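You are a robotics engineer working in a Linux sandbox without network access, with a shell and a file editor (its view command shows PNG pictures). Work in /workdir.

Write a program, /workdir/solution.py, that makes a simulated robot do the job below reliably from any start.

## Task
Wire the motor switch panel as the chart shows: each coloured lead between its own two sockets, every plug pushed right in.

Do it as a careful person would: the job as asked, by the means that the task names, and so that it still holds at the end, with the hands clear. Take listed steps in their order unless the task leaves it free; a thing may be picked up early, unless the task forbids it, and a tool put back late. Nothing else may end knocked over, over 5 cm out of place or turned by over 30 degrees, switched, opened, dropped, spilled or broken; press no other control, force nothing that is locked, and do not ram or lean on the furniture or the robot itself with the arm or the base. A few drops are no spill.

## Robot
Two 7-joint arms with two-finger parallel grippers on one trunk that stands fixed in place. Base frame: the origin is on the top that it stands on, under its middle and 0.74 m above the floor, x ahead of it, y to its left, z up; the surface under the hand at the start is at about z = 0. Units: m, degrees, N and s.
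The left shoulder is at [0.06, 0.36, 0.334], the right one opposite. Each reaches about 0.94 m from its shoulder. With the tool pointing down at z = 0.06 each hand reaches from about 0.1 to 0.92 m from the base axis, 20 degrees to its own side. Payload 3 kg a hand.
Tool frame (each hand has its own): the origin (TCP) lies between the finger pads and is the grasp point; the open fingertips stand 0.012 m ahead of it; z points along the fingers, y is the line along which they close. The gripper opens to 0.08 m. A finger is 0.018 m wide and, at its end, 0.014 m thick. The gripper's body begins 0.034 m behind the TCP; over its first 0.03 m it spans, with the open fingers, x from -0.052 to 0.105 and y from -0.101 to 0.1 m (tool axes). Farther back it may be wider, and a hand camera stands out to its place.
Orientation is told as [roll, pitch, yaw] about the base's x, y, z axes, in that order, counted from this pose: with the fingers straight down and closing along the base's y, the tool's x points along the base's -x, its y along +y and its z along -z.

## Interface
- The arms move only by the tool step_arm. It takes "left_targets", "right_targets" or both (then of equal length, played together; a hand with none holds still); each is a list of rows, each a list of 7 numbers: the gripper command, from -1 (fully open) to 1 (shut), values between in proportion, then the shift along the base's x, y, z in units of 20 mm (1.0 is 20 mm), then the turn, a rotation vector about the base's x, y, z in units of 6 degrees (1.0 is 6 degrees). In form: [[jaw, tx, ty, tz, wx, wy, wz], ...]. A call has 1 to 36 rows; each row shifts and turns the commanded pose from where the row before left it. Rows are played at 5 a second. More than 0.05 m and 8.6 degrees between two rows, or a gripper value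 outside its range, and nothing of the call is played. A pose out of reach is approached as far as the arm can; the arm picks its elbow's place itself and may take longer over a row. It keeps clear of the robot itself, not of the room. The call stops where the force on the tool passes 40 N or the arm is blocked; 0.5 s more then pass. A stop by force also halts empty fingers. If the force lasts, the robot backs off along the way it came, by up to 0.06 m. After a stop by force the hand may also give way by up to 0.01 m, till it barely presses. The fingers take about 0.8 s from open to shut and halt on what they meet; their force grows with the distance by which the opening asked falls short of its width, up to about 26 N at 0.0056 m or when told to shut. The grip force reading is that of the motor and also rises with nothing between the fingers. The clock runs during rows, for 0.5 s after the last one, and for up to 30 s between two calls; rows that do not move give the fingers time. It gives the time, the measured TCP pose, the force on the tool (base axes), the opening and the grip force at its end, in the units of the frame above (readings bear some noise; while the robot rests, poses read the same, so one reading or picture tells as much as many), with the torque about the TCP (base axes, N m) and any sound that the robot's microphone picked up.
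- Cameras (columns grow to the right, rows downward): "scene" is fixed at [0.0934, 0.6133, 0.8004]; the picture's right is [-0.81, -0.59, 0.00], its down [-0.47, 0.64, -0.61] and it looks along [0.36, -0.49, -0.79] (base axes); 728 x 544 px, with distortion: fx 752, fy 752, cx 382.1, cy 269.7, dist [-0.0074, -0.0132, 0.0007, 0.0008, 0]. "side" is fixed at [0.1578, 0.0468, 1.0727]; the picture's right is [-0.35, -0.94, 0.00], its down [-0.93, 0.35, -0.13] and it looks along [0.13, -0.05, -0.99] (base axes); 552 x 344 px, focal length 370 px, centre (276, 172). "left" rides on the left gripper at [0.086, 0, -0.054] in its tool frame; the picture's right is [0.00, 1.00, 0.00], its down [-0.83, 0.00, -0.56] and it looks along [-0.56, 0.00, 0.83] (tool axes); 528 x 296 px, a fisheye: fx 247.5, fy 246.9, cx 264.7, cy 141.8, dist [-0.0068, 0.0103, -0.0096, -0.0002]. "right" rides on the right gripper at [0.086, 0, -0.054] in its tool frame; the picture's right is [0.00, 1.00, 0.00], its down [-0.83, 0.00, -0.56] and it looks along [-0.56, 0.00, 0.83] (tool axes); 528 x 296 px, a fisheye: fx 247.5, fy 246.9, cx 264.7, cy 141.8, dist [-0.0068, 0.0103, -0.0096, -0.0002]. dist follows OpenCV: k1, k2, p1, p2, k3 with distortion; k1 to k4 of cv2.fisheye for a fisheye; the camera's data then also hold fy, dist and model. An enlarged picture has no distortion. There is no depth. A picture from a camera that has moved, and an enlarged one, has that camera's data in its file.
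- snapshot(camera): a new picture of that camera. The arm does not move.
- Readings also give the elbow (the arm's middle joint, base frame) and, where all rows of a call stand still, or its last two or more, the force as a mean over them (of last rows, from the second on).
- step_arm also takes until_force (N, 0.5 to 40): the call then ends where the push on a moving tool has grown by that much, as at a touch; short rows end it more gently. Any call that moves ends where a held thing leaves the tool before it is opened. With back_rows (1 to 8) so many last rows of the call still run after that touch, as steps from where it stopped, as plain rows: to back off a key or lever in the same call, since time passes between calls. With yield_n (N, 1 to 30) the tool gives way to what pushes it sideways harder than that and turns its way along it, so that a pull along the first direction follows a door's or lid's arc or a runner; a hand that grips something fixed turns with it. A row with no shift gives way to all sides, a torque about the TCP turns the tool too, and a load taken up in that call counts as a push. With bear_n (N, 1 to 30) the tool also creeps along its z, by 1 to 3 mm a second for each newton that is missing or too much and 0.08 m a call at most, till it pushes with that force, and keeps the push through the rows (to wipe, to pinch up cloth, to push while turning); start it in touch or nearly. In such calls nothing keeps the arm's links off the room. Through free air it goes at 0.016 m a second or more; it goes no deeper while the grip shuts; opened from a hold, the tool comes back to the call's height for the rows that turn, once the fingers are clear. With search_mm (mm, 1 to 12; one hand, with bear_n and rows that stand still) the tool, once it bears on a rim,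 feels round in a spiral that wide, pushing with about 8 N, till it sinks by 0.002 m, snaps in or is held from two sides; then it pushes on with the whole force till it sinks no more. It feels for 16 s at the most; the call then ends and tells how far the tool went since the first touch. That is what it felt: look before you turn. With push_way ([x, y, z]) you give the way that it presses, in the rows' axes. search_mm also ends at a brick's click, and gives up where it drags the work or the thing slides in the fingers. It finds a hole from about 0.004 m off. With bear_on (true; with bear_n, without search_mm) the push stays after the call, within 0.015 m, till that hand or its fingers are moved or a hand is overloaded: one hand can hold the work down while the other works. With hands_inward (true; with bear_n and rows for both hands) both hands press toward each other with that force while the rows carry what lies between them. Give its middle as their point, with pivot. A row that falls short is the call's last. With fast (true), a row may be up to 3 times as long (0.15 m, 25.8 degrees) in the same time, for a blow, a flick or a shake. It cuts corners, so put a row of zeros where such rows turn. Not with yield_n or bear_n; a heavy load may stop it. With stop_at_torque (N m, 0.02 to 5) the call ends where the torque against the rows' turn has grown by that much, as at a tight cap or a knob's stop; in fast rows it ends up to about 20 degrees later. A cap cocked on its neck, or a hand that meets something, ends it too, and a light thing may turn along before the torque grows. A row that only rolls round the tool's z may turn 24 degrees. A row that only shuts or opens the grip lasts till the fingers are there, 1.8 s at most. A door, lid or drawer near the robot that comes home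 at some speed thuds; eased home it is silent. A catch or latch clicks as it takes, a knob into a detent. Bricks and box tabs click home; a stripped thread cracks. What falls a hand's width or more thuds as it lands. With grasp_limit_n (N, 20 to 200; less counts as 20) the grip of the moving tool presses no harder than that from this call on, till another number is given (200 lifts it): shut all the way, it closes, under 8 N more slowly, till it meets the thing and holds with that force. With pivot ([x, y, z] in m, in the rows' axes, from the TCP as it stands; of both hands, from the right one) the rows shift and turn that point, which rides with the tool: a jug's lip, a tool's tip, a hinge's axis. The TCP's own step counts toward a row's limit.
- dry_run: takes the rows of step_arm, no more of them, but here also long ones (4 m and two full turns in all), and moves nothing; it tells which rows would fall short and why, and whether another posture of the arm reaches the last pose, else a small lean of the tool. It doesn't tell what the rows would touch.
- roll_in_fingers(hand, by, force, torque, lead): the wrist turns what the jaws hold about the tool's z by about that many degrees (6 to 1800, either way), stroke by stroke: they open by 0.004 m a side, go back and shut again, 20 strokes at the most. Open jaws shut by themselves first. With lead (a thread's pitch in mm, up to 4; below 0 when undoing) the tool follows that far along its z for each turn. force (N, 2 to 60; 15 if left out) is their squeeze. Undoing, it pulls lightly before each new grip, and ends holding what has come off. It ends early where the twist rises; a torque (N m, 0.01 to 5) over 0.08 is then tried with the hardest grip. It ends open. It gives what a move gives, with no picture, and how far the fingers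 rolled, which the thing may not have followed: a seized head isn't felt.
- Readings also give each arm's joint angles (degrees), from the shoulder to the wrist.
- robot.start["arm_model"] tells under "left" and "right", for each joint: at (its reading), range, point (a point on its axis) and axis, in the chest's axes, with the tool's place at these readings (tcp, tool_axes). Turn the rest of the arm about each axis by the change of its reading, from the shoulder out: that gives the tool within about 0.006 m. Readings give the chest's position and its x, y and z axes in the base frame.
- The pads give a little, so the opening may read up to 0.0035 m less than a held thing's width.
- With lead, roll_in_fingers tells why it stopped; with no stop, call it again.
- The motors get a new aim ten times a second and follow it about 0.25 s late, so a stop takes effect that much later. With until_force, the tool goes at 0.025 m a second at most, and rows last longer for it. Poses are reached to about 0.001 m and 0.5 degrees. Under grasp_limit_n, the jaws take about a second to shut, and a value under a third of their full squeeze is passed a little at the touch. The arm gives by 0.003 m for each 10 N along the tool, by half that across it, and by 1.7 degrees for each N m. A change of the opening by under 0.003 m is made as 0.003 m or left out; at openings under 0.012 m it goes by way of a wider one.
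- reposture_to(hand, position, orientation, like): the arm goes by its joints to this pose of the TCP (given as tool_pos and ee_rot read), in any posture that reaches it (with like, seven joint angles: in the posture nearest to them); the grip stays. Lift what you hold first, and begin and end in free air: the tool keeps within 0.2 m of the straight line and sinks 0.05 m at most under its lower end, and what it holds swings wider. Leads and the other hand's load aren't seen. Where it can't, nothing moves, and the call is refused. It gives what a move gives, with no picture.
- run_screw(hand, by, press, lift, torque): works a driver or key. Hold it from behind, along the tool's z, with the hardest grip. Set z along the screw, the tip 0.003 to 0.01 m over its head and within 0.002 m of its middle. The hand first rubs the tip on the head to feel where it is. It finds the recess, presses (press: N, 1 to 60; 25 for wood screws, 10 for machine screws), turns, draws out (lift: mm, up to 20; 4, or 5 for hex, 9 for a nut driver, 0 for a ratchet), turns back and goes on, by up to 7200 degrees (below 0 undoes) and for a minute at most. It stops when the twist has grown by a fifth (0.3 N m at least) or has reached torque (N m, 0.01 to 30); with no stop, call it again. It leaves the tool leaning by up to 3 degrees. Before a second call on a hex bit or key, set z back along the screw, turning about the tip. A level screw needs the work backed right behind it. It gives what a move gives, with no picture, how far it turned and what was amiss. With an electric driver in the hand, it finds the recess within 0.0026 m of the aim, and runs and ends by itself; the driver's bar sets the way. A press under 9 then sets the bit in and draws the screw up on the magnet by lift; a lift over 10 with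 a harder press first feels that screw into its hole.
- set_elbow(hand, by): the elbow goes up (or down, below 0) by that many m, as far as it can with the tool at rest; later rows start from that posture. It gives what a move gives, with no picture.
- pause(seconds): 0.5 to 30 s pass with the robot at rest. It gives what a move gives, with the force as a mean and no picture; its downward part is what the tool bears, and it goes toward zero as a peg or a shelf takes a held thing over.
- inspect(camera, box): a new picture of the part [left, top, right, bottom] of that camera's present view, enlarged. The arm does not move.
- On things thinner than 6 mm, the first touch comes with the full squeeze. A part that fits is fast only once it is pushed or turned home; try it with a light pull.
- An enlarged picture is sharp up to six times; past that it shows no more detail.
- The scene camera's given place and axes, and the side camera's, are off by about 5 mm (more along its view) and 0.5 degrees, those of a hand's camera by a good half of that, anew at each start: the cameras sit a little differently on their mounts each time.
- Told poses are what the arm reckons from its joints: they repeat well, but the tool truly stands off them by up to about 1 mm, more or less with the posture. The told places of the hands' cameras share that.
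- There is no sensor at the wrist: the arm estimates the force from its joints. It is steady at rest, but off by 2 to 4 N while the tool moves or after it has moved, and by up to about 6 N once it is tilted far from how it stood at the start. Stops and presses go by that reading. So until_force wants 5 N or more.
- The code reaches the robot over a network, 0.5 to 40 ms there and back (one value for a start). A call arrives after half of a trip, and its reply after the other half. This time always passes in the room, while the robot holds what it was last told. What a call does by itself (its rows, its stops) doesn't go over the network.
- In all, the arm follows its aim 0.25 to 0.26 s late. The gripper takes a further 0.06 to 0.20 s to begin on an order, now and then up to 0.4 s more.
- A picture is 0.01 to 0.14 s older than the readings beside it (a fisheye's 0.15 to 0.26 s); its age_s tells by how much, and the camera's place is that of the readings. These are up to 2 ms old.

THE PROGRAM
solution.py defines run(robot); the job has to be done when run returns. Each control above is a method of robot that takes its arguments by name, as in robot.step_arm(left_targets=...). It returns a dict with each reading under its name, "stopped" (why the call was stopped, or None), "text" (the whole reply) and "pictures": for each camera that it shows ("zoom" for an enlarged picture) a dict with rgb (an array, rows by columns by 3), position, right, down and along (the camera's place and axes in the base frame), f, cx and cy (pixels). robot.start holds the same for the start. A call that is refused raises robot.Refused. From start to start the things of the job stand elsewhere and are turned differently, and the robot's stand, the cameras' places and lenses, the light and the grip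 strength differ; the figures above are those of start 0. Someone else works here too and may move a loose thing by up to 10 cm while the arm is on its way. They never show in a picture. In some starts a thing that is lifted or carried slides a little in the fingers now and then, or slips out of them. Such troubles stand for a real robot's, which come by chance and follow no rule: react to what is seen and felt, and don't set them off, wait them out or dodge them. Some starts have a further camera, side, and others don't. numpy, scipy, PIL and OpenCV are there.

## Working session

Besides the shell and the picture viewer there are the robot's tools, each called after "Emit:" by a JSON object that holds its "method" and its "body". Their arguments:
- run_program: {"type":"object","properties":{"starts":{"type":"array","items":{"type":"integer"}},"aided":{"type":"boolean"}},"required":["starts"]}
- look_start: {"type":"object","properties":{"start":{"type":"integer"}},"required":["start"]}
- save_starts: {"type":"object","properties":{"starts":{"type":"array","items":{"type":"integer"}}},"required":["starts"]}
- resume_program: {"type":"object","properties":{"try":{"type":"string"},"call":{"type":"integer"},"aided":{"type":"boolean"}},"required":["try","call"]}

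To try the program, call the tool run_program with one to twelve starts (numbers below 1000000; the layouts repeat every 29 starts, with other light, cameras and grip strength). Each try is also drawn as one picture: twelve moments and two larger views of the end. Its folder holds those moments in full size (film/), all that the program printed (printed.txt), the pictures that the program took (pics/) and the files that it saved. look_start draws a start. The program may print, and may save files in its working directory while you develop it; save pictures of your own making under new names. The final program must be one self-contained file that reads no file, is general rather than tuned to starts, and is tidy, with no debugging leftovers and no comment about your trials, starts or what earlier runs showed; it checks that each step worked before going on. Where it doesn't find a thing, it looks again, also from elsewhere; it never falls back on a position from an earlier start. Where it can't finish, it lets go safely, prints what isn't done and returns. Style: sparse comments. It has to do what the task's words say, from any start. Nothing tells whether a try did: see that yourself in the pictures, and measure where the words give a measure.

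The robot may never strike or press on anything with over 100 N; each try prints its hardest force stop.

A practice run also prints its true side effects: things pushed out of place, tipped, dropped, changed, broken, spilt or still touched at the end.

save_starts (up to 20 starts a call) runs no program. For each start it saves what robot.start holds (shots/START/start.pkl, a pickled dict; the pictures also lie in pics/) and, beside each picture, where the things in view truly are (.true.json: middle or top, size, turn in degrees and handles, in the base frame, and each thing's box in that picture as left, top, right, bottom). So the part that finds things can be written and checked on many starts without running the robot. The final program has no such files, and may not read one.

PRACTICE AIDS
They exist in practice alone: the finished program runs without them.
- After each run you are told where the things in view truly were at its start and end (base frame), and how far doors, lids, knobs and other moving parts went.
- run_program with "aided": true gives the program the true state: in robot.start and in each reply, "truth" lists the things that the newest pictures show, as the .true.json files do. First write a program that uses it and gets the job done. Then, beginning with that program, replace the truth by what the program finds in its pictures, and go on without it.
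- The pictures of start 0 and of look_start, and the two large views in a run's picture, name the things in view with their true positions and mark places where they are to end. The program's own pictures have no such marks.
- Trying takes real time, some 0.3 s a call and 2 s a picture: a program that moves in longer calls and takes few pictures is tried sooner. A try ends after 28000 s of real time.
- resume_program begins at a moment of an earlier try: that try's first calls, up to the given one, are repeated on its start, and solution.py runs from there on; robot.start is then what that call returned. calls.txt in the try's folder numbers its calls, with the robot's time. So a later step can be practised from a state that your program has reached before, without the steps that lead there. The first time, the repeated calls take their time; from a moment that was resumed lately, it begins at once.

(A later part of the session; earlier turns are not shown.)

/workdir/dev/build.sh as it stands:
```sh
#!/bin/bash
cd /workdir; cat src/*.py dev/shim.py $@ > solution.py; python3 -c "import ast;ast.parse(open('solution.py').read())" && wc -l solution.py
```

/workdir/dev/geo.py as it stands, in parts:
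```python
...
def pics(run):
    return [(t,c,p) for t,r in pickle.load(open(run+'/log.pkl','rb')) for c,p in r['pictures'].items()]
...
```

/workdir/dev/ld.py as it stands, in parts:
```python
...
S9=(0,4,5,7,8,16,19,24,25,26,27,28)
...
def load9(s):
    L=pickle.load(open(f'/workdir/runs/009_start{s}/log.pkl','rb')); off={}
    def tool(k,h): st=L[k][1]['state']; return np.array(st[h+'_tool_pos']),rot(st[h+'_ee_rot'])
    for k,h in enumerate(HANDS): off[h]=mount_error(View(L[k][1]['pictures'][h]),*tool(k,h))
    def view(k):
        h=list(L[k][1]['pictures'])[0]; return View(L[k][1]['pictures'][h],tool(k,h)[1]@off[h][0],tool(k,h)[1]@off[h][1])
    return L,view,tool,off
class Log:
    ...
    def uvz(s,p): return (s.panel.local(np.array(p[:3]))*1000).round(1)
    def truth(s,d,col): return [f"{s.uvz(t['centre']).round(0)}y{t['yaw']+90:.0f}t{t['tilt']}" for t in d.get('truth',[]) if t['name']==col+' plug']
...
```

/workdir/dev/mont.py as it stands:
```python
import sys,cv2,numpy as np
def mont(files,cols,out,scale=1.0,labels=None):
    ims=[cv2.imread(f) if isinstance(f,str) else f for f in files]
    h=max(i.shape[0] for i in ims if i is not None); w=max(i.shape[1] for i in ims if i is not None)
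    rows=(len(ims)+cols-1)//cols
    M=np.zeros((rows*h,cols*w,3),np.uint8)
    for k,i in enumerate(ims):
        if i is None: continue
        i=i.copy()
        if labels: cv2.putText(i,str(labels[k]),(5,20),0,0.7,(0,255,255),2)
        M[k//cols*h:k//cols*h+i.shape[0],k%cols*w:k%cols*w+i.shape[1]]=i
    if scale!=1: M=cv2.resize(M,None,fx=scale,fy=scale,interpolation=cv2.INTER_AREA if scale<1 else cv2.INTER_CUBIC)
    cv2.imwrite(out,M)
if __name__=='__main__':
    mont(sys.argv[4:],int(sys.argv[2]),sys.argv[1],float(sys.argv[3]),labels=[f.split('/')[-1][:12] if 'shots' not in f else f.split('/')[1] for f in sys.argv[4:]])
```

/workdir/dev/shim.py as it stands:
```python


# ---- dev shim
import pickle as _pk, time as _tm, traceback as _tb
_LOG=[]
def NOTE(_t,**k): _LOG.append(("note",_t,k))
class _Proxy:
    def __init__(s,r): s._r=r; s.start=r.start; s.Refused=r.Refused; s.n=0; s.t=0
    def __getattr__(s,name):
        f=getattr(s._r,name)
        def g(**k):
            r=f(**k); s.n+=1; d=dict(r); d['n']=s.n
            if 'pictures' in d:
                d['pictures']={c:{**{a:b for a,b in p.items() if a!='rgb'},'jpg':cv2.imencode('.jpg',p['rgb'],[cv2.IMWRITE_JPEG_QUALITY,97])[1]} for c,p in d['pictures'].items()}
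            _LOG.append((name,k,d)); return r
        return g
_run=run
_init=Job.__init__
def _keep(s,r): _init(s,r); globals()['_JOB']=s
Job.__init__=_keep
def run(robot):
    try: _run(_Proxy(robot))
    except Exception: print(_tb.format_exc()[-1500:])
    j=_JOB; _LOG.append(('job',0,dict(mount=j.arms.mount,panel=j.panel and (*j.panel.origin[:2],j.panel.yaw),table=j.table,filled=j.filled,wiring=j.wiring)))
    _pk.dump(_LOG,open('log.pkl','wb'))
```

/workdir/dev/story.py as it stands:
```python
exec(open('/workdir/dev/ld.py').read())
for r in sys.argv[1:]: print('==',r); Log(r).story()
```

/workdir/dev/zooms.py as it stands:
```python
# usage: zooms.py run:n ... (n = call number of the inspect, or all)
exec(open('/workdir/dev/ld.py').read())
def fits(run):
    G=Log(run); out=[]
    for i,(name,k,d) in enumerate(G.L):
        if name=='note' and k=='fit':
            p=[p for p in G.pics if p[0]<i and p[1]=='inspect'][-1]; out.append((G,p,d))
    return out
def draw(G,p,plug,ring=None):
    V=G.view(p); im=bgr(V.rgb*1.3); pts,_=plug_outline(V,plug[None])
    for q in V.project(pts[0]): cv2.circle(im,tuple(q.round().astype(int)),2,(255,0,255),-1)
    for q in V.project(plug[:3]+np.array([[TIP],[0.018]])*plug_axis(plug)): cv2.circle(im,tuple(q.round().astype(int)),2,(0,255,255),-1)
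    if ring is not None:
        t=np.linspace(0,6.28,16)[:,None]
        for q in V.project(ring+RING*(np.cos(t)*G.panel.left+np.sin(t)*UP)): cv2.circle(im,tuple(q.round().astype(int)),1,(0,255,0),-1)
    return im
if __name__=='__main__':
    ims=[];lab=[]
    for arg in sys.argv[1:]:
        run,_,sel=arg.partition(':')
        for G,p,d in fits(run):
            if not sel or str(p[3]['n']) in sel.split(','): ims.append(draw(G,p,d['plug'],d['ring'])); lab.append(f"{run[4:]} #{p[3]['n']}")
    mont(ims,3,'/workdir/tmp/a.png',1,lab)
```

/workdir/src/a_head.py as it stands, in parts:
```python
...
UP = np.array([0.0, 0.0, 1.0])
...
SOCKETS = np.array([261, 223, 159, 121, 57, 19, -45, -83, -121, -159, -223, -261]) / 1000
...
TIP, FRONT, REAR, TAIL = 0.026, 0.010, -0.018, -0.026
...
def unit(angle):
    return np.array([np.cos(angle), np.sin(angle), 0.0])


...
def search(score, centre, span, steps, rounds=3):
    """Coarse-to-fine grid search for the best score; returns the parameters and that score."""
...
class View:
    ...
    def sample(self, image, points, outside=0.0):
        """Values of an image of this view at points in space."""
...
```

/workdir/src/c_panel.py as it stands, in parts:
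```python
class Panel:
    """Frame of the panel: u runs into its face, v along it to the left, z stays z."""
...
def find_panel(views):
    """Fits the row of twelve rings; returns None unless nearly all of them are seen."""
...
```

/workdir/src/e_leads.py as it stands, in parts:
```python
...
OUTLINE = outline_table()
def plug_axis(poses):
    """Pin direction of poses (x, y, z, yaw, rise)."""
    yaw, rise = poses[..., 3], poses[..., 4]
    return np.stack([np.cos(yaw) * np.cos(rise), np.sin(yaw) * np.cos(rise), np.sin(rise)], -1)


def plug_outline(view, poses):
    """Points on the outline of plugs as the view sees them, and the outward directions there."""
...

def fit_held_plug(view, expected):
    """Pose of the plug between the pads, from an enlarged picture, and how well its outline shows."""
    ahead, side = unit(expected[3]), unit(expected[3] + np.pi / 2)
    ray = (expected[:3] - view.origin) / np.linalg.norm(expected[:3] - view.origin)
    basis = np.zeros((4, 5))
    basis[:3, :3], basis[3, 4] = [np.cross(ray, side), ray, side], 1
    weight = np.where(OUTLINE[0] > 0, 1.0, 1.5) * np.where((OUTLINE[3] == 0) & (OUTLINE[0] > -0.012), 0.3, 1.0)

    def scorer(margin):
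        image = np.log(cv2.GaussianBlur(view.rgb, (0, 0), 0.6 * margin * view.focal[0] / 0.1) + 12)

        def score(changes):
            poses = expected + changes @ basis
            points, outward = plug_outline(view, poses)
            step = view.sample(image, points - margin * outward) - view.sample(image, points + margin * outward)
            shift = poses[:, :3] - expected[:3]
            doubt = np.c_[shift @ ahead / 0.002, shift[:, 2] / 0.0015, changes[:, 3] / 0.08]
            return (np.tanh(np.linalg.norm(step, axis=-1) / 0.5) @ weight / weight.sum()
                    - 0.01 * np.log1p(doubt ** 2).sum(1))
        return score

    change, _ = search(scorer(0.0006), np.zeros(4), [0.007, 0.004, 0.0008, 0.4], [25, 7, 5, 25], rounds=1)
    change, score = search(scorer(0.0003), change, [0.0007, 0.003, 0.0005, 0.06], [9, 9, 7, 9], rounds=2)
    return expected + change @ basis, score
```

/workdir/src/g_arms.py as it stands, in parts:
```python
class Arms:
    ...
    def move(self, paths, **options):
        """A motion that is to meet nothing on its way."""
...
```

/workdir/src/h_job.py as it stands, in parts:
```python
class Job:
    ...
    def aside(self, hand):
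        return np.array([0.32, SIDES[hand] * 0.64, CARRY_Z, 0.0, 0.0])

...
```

```bash
cd /workdir; cat > dev/xs.py <<'E'
exec(open('/workdir/dev/ld.py').read())
rows=[]
for r in sys.argv[1:]:
    G=Log(r)
    for name,k,d in G.L:
        if name=='note' and k=='x':
            if d['tag'] in('hang','way'):
                print(r[4:],d['tag'],'side',d['side'],'tcp',(d['tcp']*1000).round(),[(((b-[0,d['tcp'][1],0])*[1,d['side'],1]*1000).round(),round(y*d['side']),t) for b,y,t in d['B']])
            else:
                v=SOCKETS[int(d['tag'].split('s')[1])]
                rows.append((d['tag'],r[4:],d['side'],[(((b-[0,v,0])*[1,d['side'],1]*1000).round(),round(y*d['side']),t) for b,y,t in d['B']]))
for x in sorted(rows,key=lambda x:(x[0][:2],x[0][-1])): print(*x)
E
python3 dev/xs.py 013_start0 013_start4 013_start5 | sed 's/array//g'; python3 dev/story.py 013_start2 013_start1 | cut -c1-220
```

```text
start0 hang side -1 tcp [-23.  20. 331.] [(([-81.,  42.,  99.]), -210, 17)]
start0 way side -1 tcp [-23.  20. 256.] [(([-94.,  -1.,  26.]), -206, 8)]
start0 way side -1 tcp [-143.   20.  161.] [(([-94.,   5.,  11.]), -265, 69)]
start0 way side -1 tcp [-113.   20.   81.] [(([-94.,  -5.,  10.]), -27, 88)]
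start0 hang side -1 tcp [ -0. -20. 331.] [(([-60.,  37.,  92.]), -199, 14)]
start0 way side -1 tcp [ -1. -20. 256.] [(([-71.,   9.,  26.]), -201, 13)]
start0 way side -1 tcp [-90.  10. 161.] [(([-90.,  36.,  12.]), 63, 66)]
start0 way side -1 tcp [-65.  20.  80.] [(([-79.,  45.,   7.]), 8, 84)]
start4 hang side -1 tcp [-24.  18. 331.] [(([-96., -14.,  92.]), -197, 2)]
start4 way side -1 tcp [-24.  19. 255.] [(([-82.,  31.,  25.]), -209, 17)]
start4 way side -1 tcp [-144.   19.  161.] [(([-91.,  22.,  11.]), 59, 67)]
start4 way side -1 tcp [-114.   19.   80.] [(([-87.,  13.,   7.]), -15, 81)]
start4 hang side -1 tcp [  1. -21. 331.] [(([-67.,   8.,  94.]), -202, 6)]
start4 way side -1 tcp [  1. -21. 257.] [(([-66.,  18.,  26.]), -213, 12)]
start4 way side -1 tcp [-89.   9. 162.] [(([-77.,  52.,  12.]), 63, 66)]
start4 way side -1 tcp [-65.  19.  82.] [(([-69.,  60.,   7.]), 18, 82)]
start5 hang side -1 tcp [-25.  20. 330.] [(([-92.,  -0.,  93.]), -197, 12)]
start5 way side -1 tcp [-25.  20. 255.] [(([-93.,  16.,  25.]), -209, 15)]
start5 way side -1 tcp [-144.   20.  160.] [(([-97.,  16.,  10.]), -243, 70)]
start5 way side -1 tcp [-114.   21.   80.] [(([-94.,   9.,   9.]), -14, 80)]
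start5 hang side -1 tcp [ -1. -21. 330.] [(([-70.,   7.,  94.]), -198, 10)]
start5 way side -1 tcp [  0. -20. 255.] [(([-68.,  18.,  25.]), -209, 14)]
start5 way side -1 tcp [-90.   9. 160.] [(([-80.,  47.,  13.]), 87, 63)]
start5 way side -1 tcp [-65.  19.  80.] [(([-72.,  55.,   8.]), 21, 77)]
V0 s3 start0 -1 [(([-54.,  25.,   6.]), -11, 88)]
V0 s3 start4 -1 [(([-41.,  34.,   6.]), -7, 89)]
V0 s3 start5 -1 [(([-67.,  -4.,   7.]), -45, 85)]
V0 s5 start0 -1 [(([-31.,  14.,   6.]), -19, 88)]
V0 s5 start4 -1 [(([-51.,  45.,   6.]), 10, 89)]
V0 s5 start5 -1 [(([-31.,  32.,   8.]), -3, 76)]
V2 s3 start0 -1 [(([-56.,  24.,   6.]), -13, 88)]
V2 s3 start4 -1 [(([-47.,  45.,   6.]), 5, 90)]
V2 s3 start5 -1 [(([-38.,  23.,   7.]), -15, 85)]
V2 s5 start0 -1 [(([-71.,  26.,   6.]), -2, 89)]
V2 s5 start4 -1 [(([-37.,  37.,   6.]), -3, 88)]
V2 s5 start5 -1 [(([-40.,  29.,   7.]), -4, 83)]
V3 s3 start0 -1 [(([-87.,  66.,  10.]), 23, 94)]
V3 s3 start4 -1 [(([-66.,  54.,   7.]), 15, 81)]
V3 s3 start5 -1 [(([-68.,  63.,   7.]), 19, 82)]
V3 s5 start0 -1 [(([-76.,  56.,   6.]), 22, 87)]
V3 s5 start4 -1 [(([-76.,  51.,   6.]), 21, 87)]
V3 s5 start5 -1 [(([-74.,  55.,   7.]), 24, 83)]
V4 s3 start0 -1 [(([-60.,  45.,   6.]), 5, 88)]
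V4 s3 start4 -1 [(([-66.,  51.,   6.]), 11, 88)]
V4 s3 start5 -1 [(([-60.,  79.,   6.]), 20, 87)]
V4 s5 start0 -1 [(([-74.,  47.,   6.]), 11, 87)]
V4 s5 start4 -1 [(([-63.,  67.,   6.]), 27, 87)]
V4 s5 start5 -1 [(([-60.,  66.,   7.]), 25, 84)]
V5 s3 start0 -1 [(([-58., 114.,   6.]), 32, 90)]
V5 s3 start4 -1 [(([-41., 107.,   6.]), 27, 90)]
V5 s3 start5 -1 [(([-47.,  89.,   7.]), 17, 87)]
V5 s5 start0 -1 [(([-54., 115.,   6.]), 32, 90)]
V5 s5 start4 -1 [(([-80.,  88.,   6.]), 40, 90)]
V5 s5 start5 -1 [(([-48.,  96.,   6.]), 21, 89)]
V6 s3 start0 -1 [(([-60.,  47.,   6.]), 8, 88)]
V6 s3 start4 -1 [(([-61.,  41.,   6.]), 4, 88)]
V6 s3 start5 -1 [(([-46.,  52.,   7.]), 3, 86)]
V6 s5 start0 -1 [(([-57.,  62.,   6.]), 14, 85)]
V6 s5 start4 -1 [(([-58.,  55.,   6.]), 18, 88)]
V6 s5 start5 -1 [(([-71.,  48.,   7.]), 12, 85)]
== 013_start2
#12 t=13 yellow park left plug [-119.   278.4    6. ] 5 pitch 0.0 goal [-49. 500.  14.]
#25 t=35 green park left plug [-61.  154.2   6. ] -7 pitch 0.0 goal [-49. 560.  14.]
     # 32 STOP/heard stopped in row 18 (left hand): the force on the tool passed its limit at 40 N (the reading None
== 013_start1
```

```bash
cd /workdir
cat > tmp/m.py <<'E'
exec(open('/workdir/dev/ld.py').read())
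for r,n0,n1 in (('012_start0',92,100),('012_start5',92,100)):
  G=Log(r); n=0
  for name,k,d in G.L:
    if name not in('note','job'): n=d['n']
    if n0<=n<=n1:
      if name=='note' and k=='near': print('near',G.uvz(d['plug']),np.degrees(d['plug'][3]).round(),'grasp',G.uvz(d['grasp']),np.degrees(d['grasp'][3]).round())
      elif name=='step_arm': print(n,G.uvz(d['right_tool_pos']),d['right_ee_rot'],d['right_gripper_width'],G.truth(d,'yellow'))
      elif name in('snapshot','inspect'): print(n,name,G.truth(d,'yellow'))
print([t for t in d.get('truth',[])][:1])
G=Log('012_start0'); print([t for t in G.pics[-1][3]['truth'] if 'plug' in t['name']][:1])
E
python3 tmp/m.py
```

```text
93 [-87.2 -26.5 104.2] [-0.1, 0.3, -26.3] 0.0205 ['[-9. 18. 50.]y0t90', '[-66. -36.   6.]y-32t89']
94 snapshot ['[-9. 18. 50.]y0t90', '[-66. -36.   6.]y-32t89']
near [-66.3 -36.    6. ] -31.0 grasp [-76.  -30.1  15. ] -26.0
95 [-76.8 -28.7  30.7] [-0.1, -14.2, -26.0] 0.0205 ['[-9. 18. 50.]y0t90', '[-66. -36.   6.]y-32t89']
96 [-75.7 -30.   17.1] [-0.2, -14.2, -25.9] 0.0209 ['[-9. 18. 50.]y0t90', '[-61. -43.   6.]y-28t87']
97 [-76.2 -30.4  17. ] [-0.4, -14.3, -25.8] 0.0101 ['[-9. 18. 50.]y0t90', '[-59. -39.   6.]y-27t87']
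98 [-48.1 -43.1  48.8] [0.1, -14.1, -0.3] 0.0101 ['[-9. 18. 50.]y0t90', '[-29. -44.  38.]y-2t87']
99 inspect ['[-9. 18. 50.]y0t90', '[-29. -44.  38.]y-2t87']
100 [-49.2 -43.5  59.2] [0.1, -18.5, 0.0] 0.0101 ['[-9. 18. 50.]y0t90', '[-30. -44.  49.]y0t91']
93 [-91.7 -25.8 104.5] [-0.1, -0.2, -29.8] 0.0207 ['[-9. 20. 50.]y0t90', '[-69. -34.   6.]y-36t89']
94 snapshot ['[-9. 20. 50.]y0t90', '[-69. -34.   6.]y-36t89']
near [-69.  -35.3   6. ] -35.0 grasp [-78.3 -28.9  15. ] -29.0
95 [-78.5 -29.   31.5] [0.1, -14.3, -28.8] 0.0207 ['[-9. 20. 50.]y0t90', '[-66. -40.   6.]y-34t89']
96 [-78.1 -29.2  17.2] [-0.1, -14.3, -28.7] 0.0207 ['[-9. 20. 50.]y0t90', '[-64. -42.   6.]y-33t87']
97 [-78.5 -29.8  17. ] [-0.4, -14.4, -28.5] 0.01 ['[-9. 20. 50.]y0t90', '[-62. -38.   6.]y-30t87']
98 [-47.7 -45.1  48.8] [-0.1, -14.4, -0.2] 0.0096 ['[-9. 20. 50.]y0t90', '[-29. -44.  38.]y-1t88']
99 inspect ['[-9. 20. 50.]y0t90', '[-29. -44.  38.]y-1t88']
100 [-49.5 -44.7  58.6] [0.0, -17.9, -0.2] 0.0096 ['[-9. 20. 50.]y0t90', '[-30. -44.  49.]y0t91']
[]
[{'name': 'yellow plug', 'centre': [0.42, -0.022, 0.05], 'size': [0.012, 0.012, 0.052], 'yaw': -90.0, 'tilt': 90, 'foot_top_z': [0.043, 0.057]}]
```

```bash
cd /workdir; cat > dev/x3.py <<'E'

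def _run(robot):
    import re,time
    j=Job(robot); a=j.arms; j.panel=Panel(0.43,0,0)
    a.move({'left':[np.array([0.45,0.25,0.3,0,0])],'right':[j.aside('right')]})
    S=np.array([0.06,0.36])
    for pitch in (0,-0.25,0.2):
      for z in (0.014,0.06,0.19,0.33):
        out=[]
        for th in (-85,-70,-50,-30,0,25,45):
            d=unit(np.radians(th))[:2]; res=[]
            for rs in (np.arange(0.46,0.17,-0.01),np.arange(0.66,0.95,0.01)):
                path=[np.r_[S+0.55*d,0.3,0,pitch],np.r_[S+rs[0]*d,z,0,pitch]]+[np.r_[S+r*d,z,0,pitch] for r in rs]
                t=robot.dry_run(**a.rows({'left':path},1.0,1.5))['text']; m=re.search(r'fall short: row (\d+)',t)
                res.append('--' if not m else ('xx' if int(m.group(1))<4 else f"{rs[int(m.group(1))-4]*100:.0f}"+('b' if 'body' in t else '')))
            out.append('/'.join(res))
        print(pitch,z,*out)
    t=time.time()
    for like in ([0,-20,0,145,0,75,0],):
        print(a.state['left_joint angles'],a.state['time_s'])
        a.move({'left':[np.array([0.32,0.3,0.11,0,0]),np.array([0.38,0.59,0.1,0,0]),np.array([0.38,0.59,0.02,0,0]),np.array([0.38,0.59,0.2,0,0]),np.array([0.36,0.25,0.3,0,0.42])]}); print(a.state['left_joint angles'],a.state['time_s'])
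        r=robot.reposture_to(hand='left',position=a.state['left_tool_pos'],orientation=a.state['left_ee_rot'],like=like); print(r['left_joint angles'],r['time_s'],r['left_tool_pos'],r['left_ee_rot'],r['stopped'],list(r))
E
dev/build.sh dev/x3.py; python3 - <<'E'
import json,glob
for s in range(29):
    T=json.load(open(glob.glob(f'/workdir/shots/{s}/pics/*scene.true.json')[0])); T=T if isinstance(T,list) else list(T.values())[0]
    if s==0: print([t['name'] for t in T])
E
cat > tmp/m.py <<'E'
exec(open('/workdir/dev/ld.py').read())
for s in S9:
    L,view,tool,off=load9(s); V=[view(k) for k,l in enumerate(L) if l[0]=='panel']; p=find_panel(V); print(s,p.origin[:2].round(3),end='; ')
E
python3 tmp/m.py
```

```text
979 solution.py
0 [ 0.43 -0.04]; 4 [ 0.43 -0.04]; 5 [ 0.43 -0.04]; 7 [0.43 0.06]; 8 [ 0.43 -0.04]; 16 [ 0.43 -0.04]; 19 [ 0.43 -0.04]; 24 [ 0.43 -0.14]; 25 [ 0.43 -0.14]; 26 [0.43 0.11]; 27 [0.38 0.06]; 28 [0.43 0.01]; Traceback (most recent call last):
  File "<stdin>", line 4, in <module>
TypeError: 'float' object is not iterable
```

Emit:
{"method": "run_program", "body": {"starts": [0], "aided": true}}

```text
start 0: the program ran to its end; ended at 16 s after 171 calls; force stops 0; side effects: none; picture: runs/014_start0/film.png
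truly, at the start (base frame, m): yellow link lead middle [0.267, 0.234, 0.003]; yellow plug middle [0.35, 0.254, 0.006], turned -92.0 degrees; yellow plug middle [0.348, 0.208, 0.006], turned -92.0 degrees; green link lead middle [0.247, 0.145, 0.003]; green plug middle [0.332, 0.151, 0.006], turned -102.0 degrees; green plug middle [0.323, 0.106, 0.006], turned -101.0 degrees; blue link lead middle [0.26, -0.023, 0.003]; blue plug middle [0.379, 0.068, 0.006], turned -99.0 degrees; blue plug middle [0.345, -0.145, 0.006], turned -99.0 degrees; red link lead middle [0.246, -0.251, 0.003]; red plug middle [0.32, -0.208, 0.006], turned -75.0 degrees; red plug middle [0.332, -0.252, 0.006], turned -75.0 degrees; black link lead middle [0.299, -0.327, 0.003]; black plug middle [0.385, -0.325, 0.006], turned -103.0 degrees; black plug middle [0.374, -0.369, 0.006], turned -103.0 degrees; white link lead middle [0.304, 0.38, 0.003]
truly, at the end (base frame, m): yellow link lead middle [0.267, 0.234, 0.003]; yellow plug middle [0.35, 0.254, 0.006], turned -92.0 degrees; yellow plug middle [0.348, 0.208, 0.006], turned -92.0 degrees; green link lead middle [0.247, 0.145, 0.003]; green plug middle [0.332, 0.151, 0.006], turned -102.0 degrees; green plug middle [0.323, 0.106, 0.006], turned -101.0 degrees; blue link lead middle [0.26, -0.023, 0.003]; blue plug middle [0.379, 0.068, 0.006], turned -99.0 degrees; blue plug middle [0.345, -0.145, 0.006], turned -99.0 degrees; red link lead middle [0.246, -0.251, 0.003]; red plug middle [0.32, -0.208, 0.006], turned -75.0 degrees; red plug middle [0.332, -0.252, 0.006], turned -75.0 degrees; black link lead middle [0.299, -0.327, 0.003]; black plug middle [0.385, -0.325, 0.006], turned -103.0 degrees; black plug middle [0.374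, -0.369, 0.006], turned -103.0 degrees; white link lead middle [0.304, 0.38, 0.003]
0 0.014 xx/xx 20b/80 19b/80 20b/80 21b/80 21/80 --/80
0 0.06 xx/xx 24/80 24/80 24/80 24/80 24/80 24/80
0 0.19 xx/xx 25/80 25/80 25/80 26b/80 25/80 25/80
0 0.33 xx/xx --/78 --/78 --/78 --/78 --/78 --/78
-0.25 0.014 xx/xx 23/81 21b/82 21b/83 23b/84 21b/83 19b/83
-0.25 0.06 xx/xx 21b/82 22b/83 24b/84 24b/85 20b/84 21/83
-0.25 0.19 xx/xx 27/82 29/83 30/84 31/85 30/85 29/84
-0.25 0.33 xx/xx --/79 20/81 21/82 22/83 21/83 20/82
0.2 0.014 xx/xx 20b/78 --/77 19b/76 20b/76 18b/76 --/77
0.2 0.06 xx/xx 23/79 22/77 21/77 21/76 21/76 22/77
0.2 0.19 xx/xx 23/79 21/77 21/76 22b/76 22b/76 23b/77
0.2 0.33 xx/xx --/76 --/75 --/73 --/73 --/73 --/74
[5.6, -22.9, 9.7, 147.3, 4.7, 55.4, 12.1] 4.1
[-60.6, -61.7, 63.2, 141.1, 41.6, 104.5, -27.4] 13.1
[7.3, -23.7, 8.4, 145.3, 9.2, 81.7, 10.6] 15.7 [0.3604, 0.2494, 0.2998] [-0.2, 24.0, -0.5] None ['stopped', 'text', 'time_s', 'left_tool_pos', 'left_ee_rot', 'left_force', 'left_ft_torque', 'left_gripper_width', 'left_gripper_force', 'left_joint angles', 'left_elbow', 'right_tool_pos', 'right_ee_rot', 'right_force', 'right_ft_torque', 'right_gripper_width', 'right_gripper_force', 'right_joint angles', 'right_elbow', 'chest position', 'chest axes', 'truth', 'pictures']
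```

```bash
cd /workdir
python3 - <<'E'
s=open('src/e_leads.py').read()
a=s.index("def fit_held_plug")
s=s[:a]+'''def fit_held_plug(view, expected):
    """Pose of the plug between the pads, from an enlarged picture, and how well its outline shows."""
    basis = np.zeros((4, 5))
    basis[:3, :3], basis[3, 4] = [unit(expected[3]), unit(expected[3] + np.pi / 2), UP], 1
    weight = np.where(OUTLINE[0] > 0, 1.0, 1.5) * np.where((OUTLINE[3] == 0) & (OUTLINE[0] > -0.012), 0.3, 1.0)

    def scorer(margin):
        image = np.log(cv2.GaussianBlur(view.rgb, (0, 0), 0.6 * margin * view.focal[0] / 0.1) + 12)

        def score(changes):
            points, outward = plug_outline(view, expected + changes @ basis)
            step = view.sample(image, points - margin * outward) - view.sample(image, points + margin * outward)
            doubt = np.log1p((changes / [0.004, 0.001, 0.001, 0.07]) ** 2) @ [0.02, 0.01, 0.045, 0.035]
            return np.tanh(np.linalg.norm(step, axis=-1) / 0.5) @ weight / weight.sum() - doubt
        return score

    change, _ = search(scorer(0.0006), np.zeros(4), [0.012, 0.0008, 0.006, 0.4], [21, 3, 19, 21], rounds=1)
    change, score = search(scorer(0.0003), change, [0.002, 0.0007, 0.001, 0.06], [9, 7, 9, 9], rounds=2)
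    return expected + change @ basis, score
'''
open('src/e_leads.py','w').write(s)
E
cat > dev/t_fit.py <<'E'
exec(open('/workdir/dev/zooms.py').read().split("if __name__")[0])
rng=np.random.default_rng(0); ims=[];lab=[]
for run in sys.argv[1:]:
  for G,p,d in fits(run):
    V=G.view(p); pos,ax=d['frame']; di=ax@d['held'][1]; ex=np.r_[pos+ax@d['held'][0],np.arctan2(di[1],di[0]),np.arcsin(di[2])]
    T=[t for t in p[3].get('truth',[]) if t['name']==d['colour']+' plug']; t0=time.time()
    pl,q=fit_held_plug(V,ex); dt=time.time()-t0; tr=''
    if T:
        t=min(T,key=lambda t:np.linalg.norm(t['centre']-ex[:3])); tp=np.r_[t['centre'],ex[3],np.radians(t['tilt']-90)]
        tr=f"tip err {((pl[:3]+TIP*plug_axis(pl)-tp[:3]-TIP*plug_axis(tp))*1000).round(1)} rise_t {t['tilt']-90}"
    tip=pl[:3]+TIP*plug_axis(pl); pert=[]
    for dd in ([0.006,0,0,0,0],[-0.006,0,0,0,0],[0,0,0.003,0,0],[0,0,0,0,0.25],[0,0,0,0,-0.25]):
        p2,_=fit_held_plug(V,ex+dd); pert.append((p2[:3]+TIP*plug_axis(p2)-tip)[2]*1000)
    print(run[4:],p[3]['n'],d['colour'][:3],f"p{np.degrees(np.arcsin(-ax[0,2])):.0f}",'d',((pl-ex)[:3]*1000).round(1),f"rise {np.degrees(pl[4]):.1f} q {q:.2f}",tr,'pert',np.round(pert,1))
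E
python3 dev/t_fit.py 012_start0 012_start4 012_start5 012_start7 012_start16 013_start4
```

```text
start0 45 blu p0 d [-0.   0.1 -0.7] rise 0.4 q 0.76 tip err [-0.6  0.7 -0.8] rise_t 0 pert [ 0.   0.2  0.4  0.2 -7.2]
start0 63 blu p-14 d [-0.5  0.2 -0.3] rise 1.4 q 0.68 tip err [ 0.3  1.2 -0.1] rise_t 0 pert [-0.1  0.  -3.7 -0.  -5.5]
start0 81 yel p0 d [-0.4  0.2 -0.2] rise -0.7 q 0.88 tip err [ 0.9  1.3 -0.3] rise_t 0 pert [-0.2  0.   0.7  0.  -6.7]
start0 99 yel p-14 d [4.  0.1 0.2] rise -3.9 q 0.55 tip err [-4.   0.4 -0.5] rise_t -3 pert [-0.6 -0.1  0.6 -0.5 -0.8]
start0 118 whi p0 d [-0.9  0.1 -0.3] rise -0.9 q 0.67  pert [ 0.   0.1  1.2  0.  -0.2]
start4 58 blu p0 d [ 0.7  0.3 -0.2] rise -0.1 q 0.80 tip err [ 0.2  0.4 -0.7] rise_t 0 pert [ 0.   0.   1.   0.1 -6.7]
start4 76 blu p0 d [-0.   0.8 -0.4] rise 1.1 q 0.78 tip err [0.4 1.2 0.4] rise_t 0 pert [0.  0.  0.9 0.2 0.1]
start4 95 yel p-0 d [-0.7  0.8 -0.6] rise 0.0 q 0.82 tip err [ 0.   0.6 -0.2] rise_t 0 pert [-0.   0.1  0.   0.  -0.1]
start5 45 blu p0 d [ 0.8  0.6 -0.2] rise -0.3 q 0.83 tip err [0.  0.2 0. ] rise_t 0 pert [-0.1 -0.   0.6  0.  -6.7]
start5 63 blu p-14 d [ 1.   0.1 -0.3] rise 3.0 q 0.69 tip err [1.5 0.2 1.2] rise_t 0 pert [-0.  -0.   0.   0.1 -5.8]
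start5 81 yel p-0 d [ 0.2  0.3 -0.1] rise -0.5 q 0.90 tip err [ 0.2  0.3 -0.6] rise_t -1 pert [ 0.   0.   0.9  0.  -0. ]
start5 99 yel p-14 d [8.1 0.6 0. ] rise -3.4 q 0.58 tip err [ 0.6 -0.2 -0.9] rise_t -2 pert [ 0.   0.   1.6 -0.  -4.2]
start5 120 whi p-0 d [-0.7  0.4 -0.6] rise 0.1 q 0.77  pert [ 0.   0.1  0.6  0.2 -0.1]
start5 138 whi p-14 d [ 2.   0.2 -0.5] rise -1.3 q 0.55  pert [ -0.    0.1   9.7   8.5 -12.4]
start7 59 blu p-0 d [ 0.7 -0.2 -0.3] rise -0.3 q 0.75 tip err [ 0.5  1.  -0.5] rise_t 0 pert [ 0.   0.   0.8  0.  -6.6]
start7 77 blu p-0 d [-1.   0.4 -0.5] rise -1.7 q 0.67 tip err [-2.9  0.7 -0.2] rise_t 0 pert [-0.   0.2 -0.6  0.1 -6.2]
start16 45 blu p-0 d [0.5 0.4 0.1] rise 1.1 q 0.83 tip err [0.3 0.1 0.2] rise_t 0 pert [-0.  -0.1  0.6  0.2 -6.5]
start4 58 blu p-0 d [ 0.3  0.7 -0.3] rise 0.5 q 0.84 tip err [ 0.2  0.7 -0.1] rise_t 0 pert [-0.   0.   0.9  0.1 -7.1]
start4 76 blu p-0 d [-1.   0.6 -0.3] rise -1.1 q 0.70 tip err [-1.8  1.2 -0.3] rise_t 0 pert [ 0.1  0.2  0.2  0.1 -6.1]
start4 102 yel p-0 d [ 0.5  0.7 -0.2] rise -1.4 q 0.86 tip err [-0.3  0.5 -1. ] rise_t -2 pert [ 0.   0.   0.7 -0.1 -0.1]
start4 147 yel p0 d [ 0.5  0.6 -1.6] rise -3.9 q 0.70 tip err [-0.7  1.4  0.5] rise_t -5 pert [-0.8  0.4 -0.8  0.  -5.1]
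```

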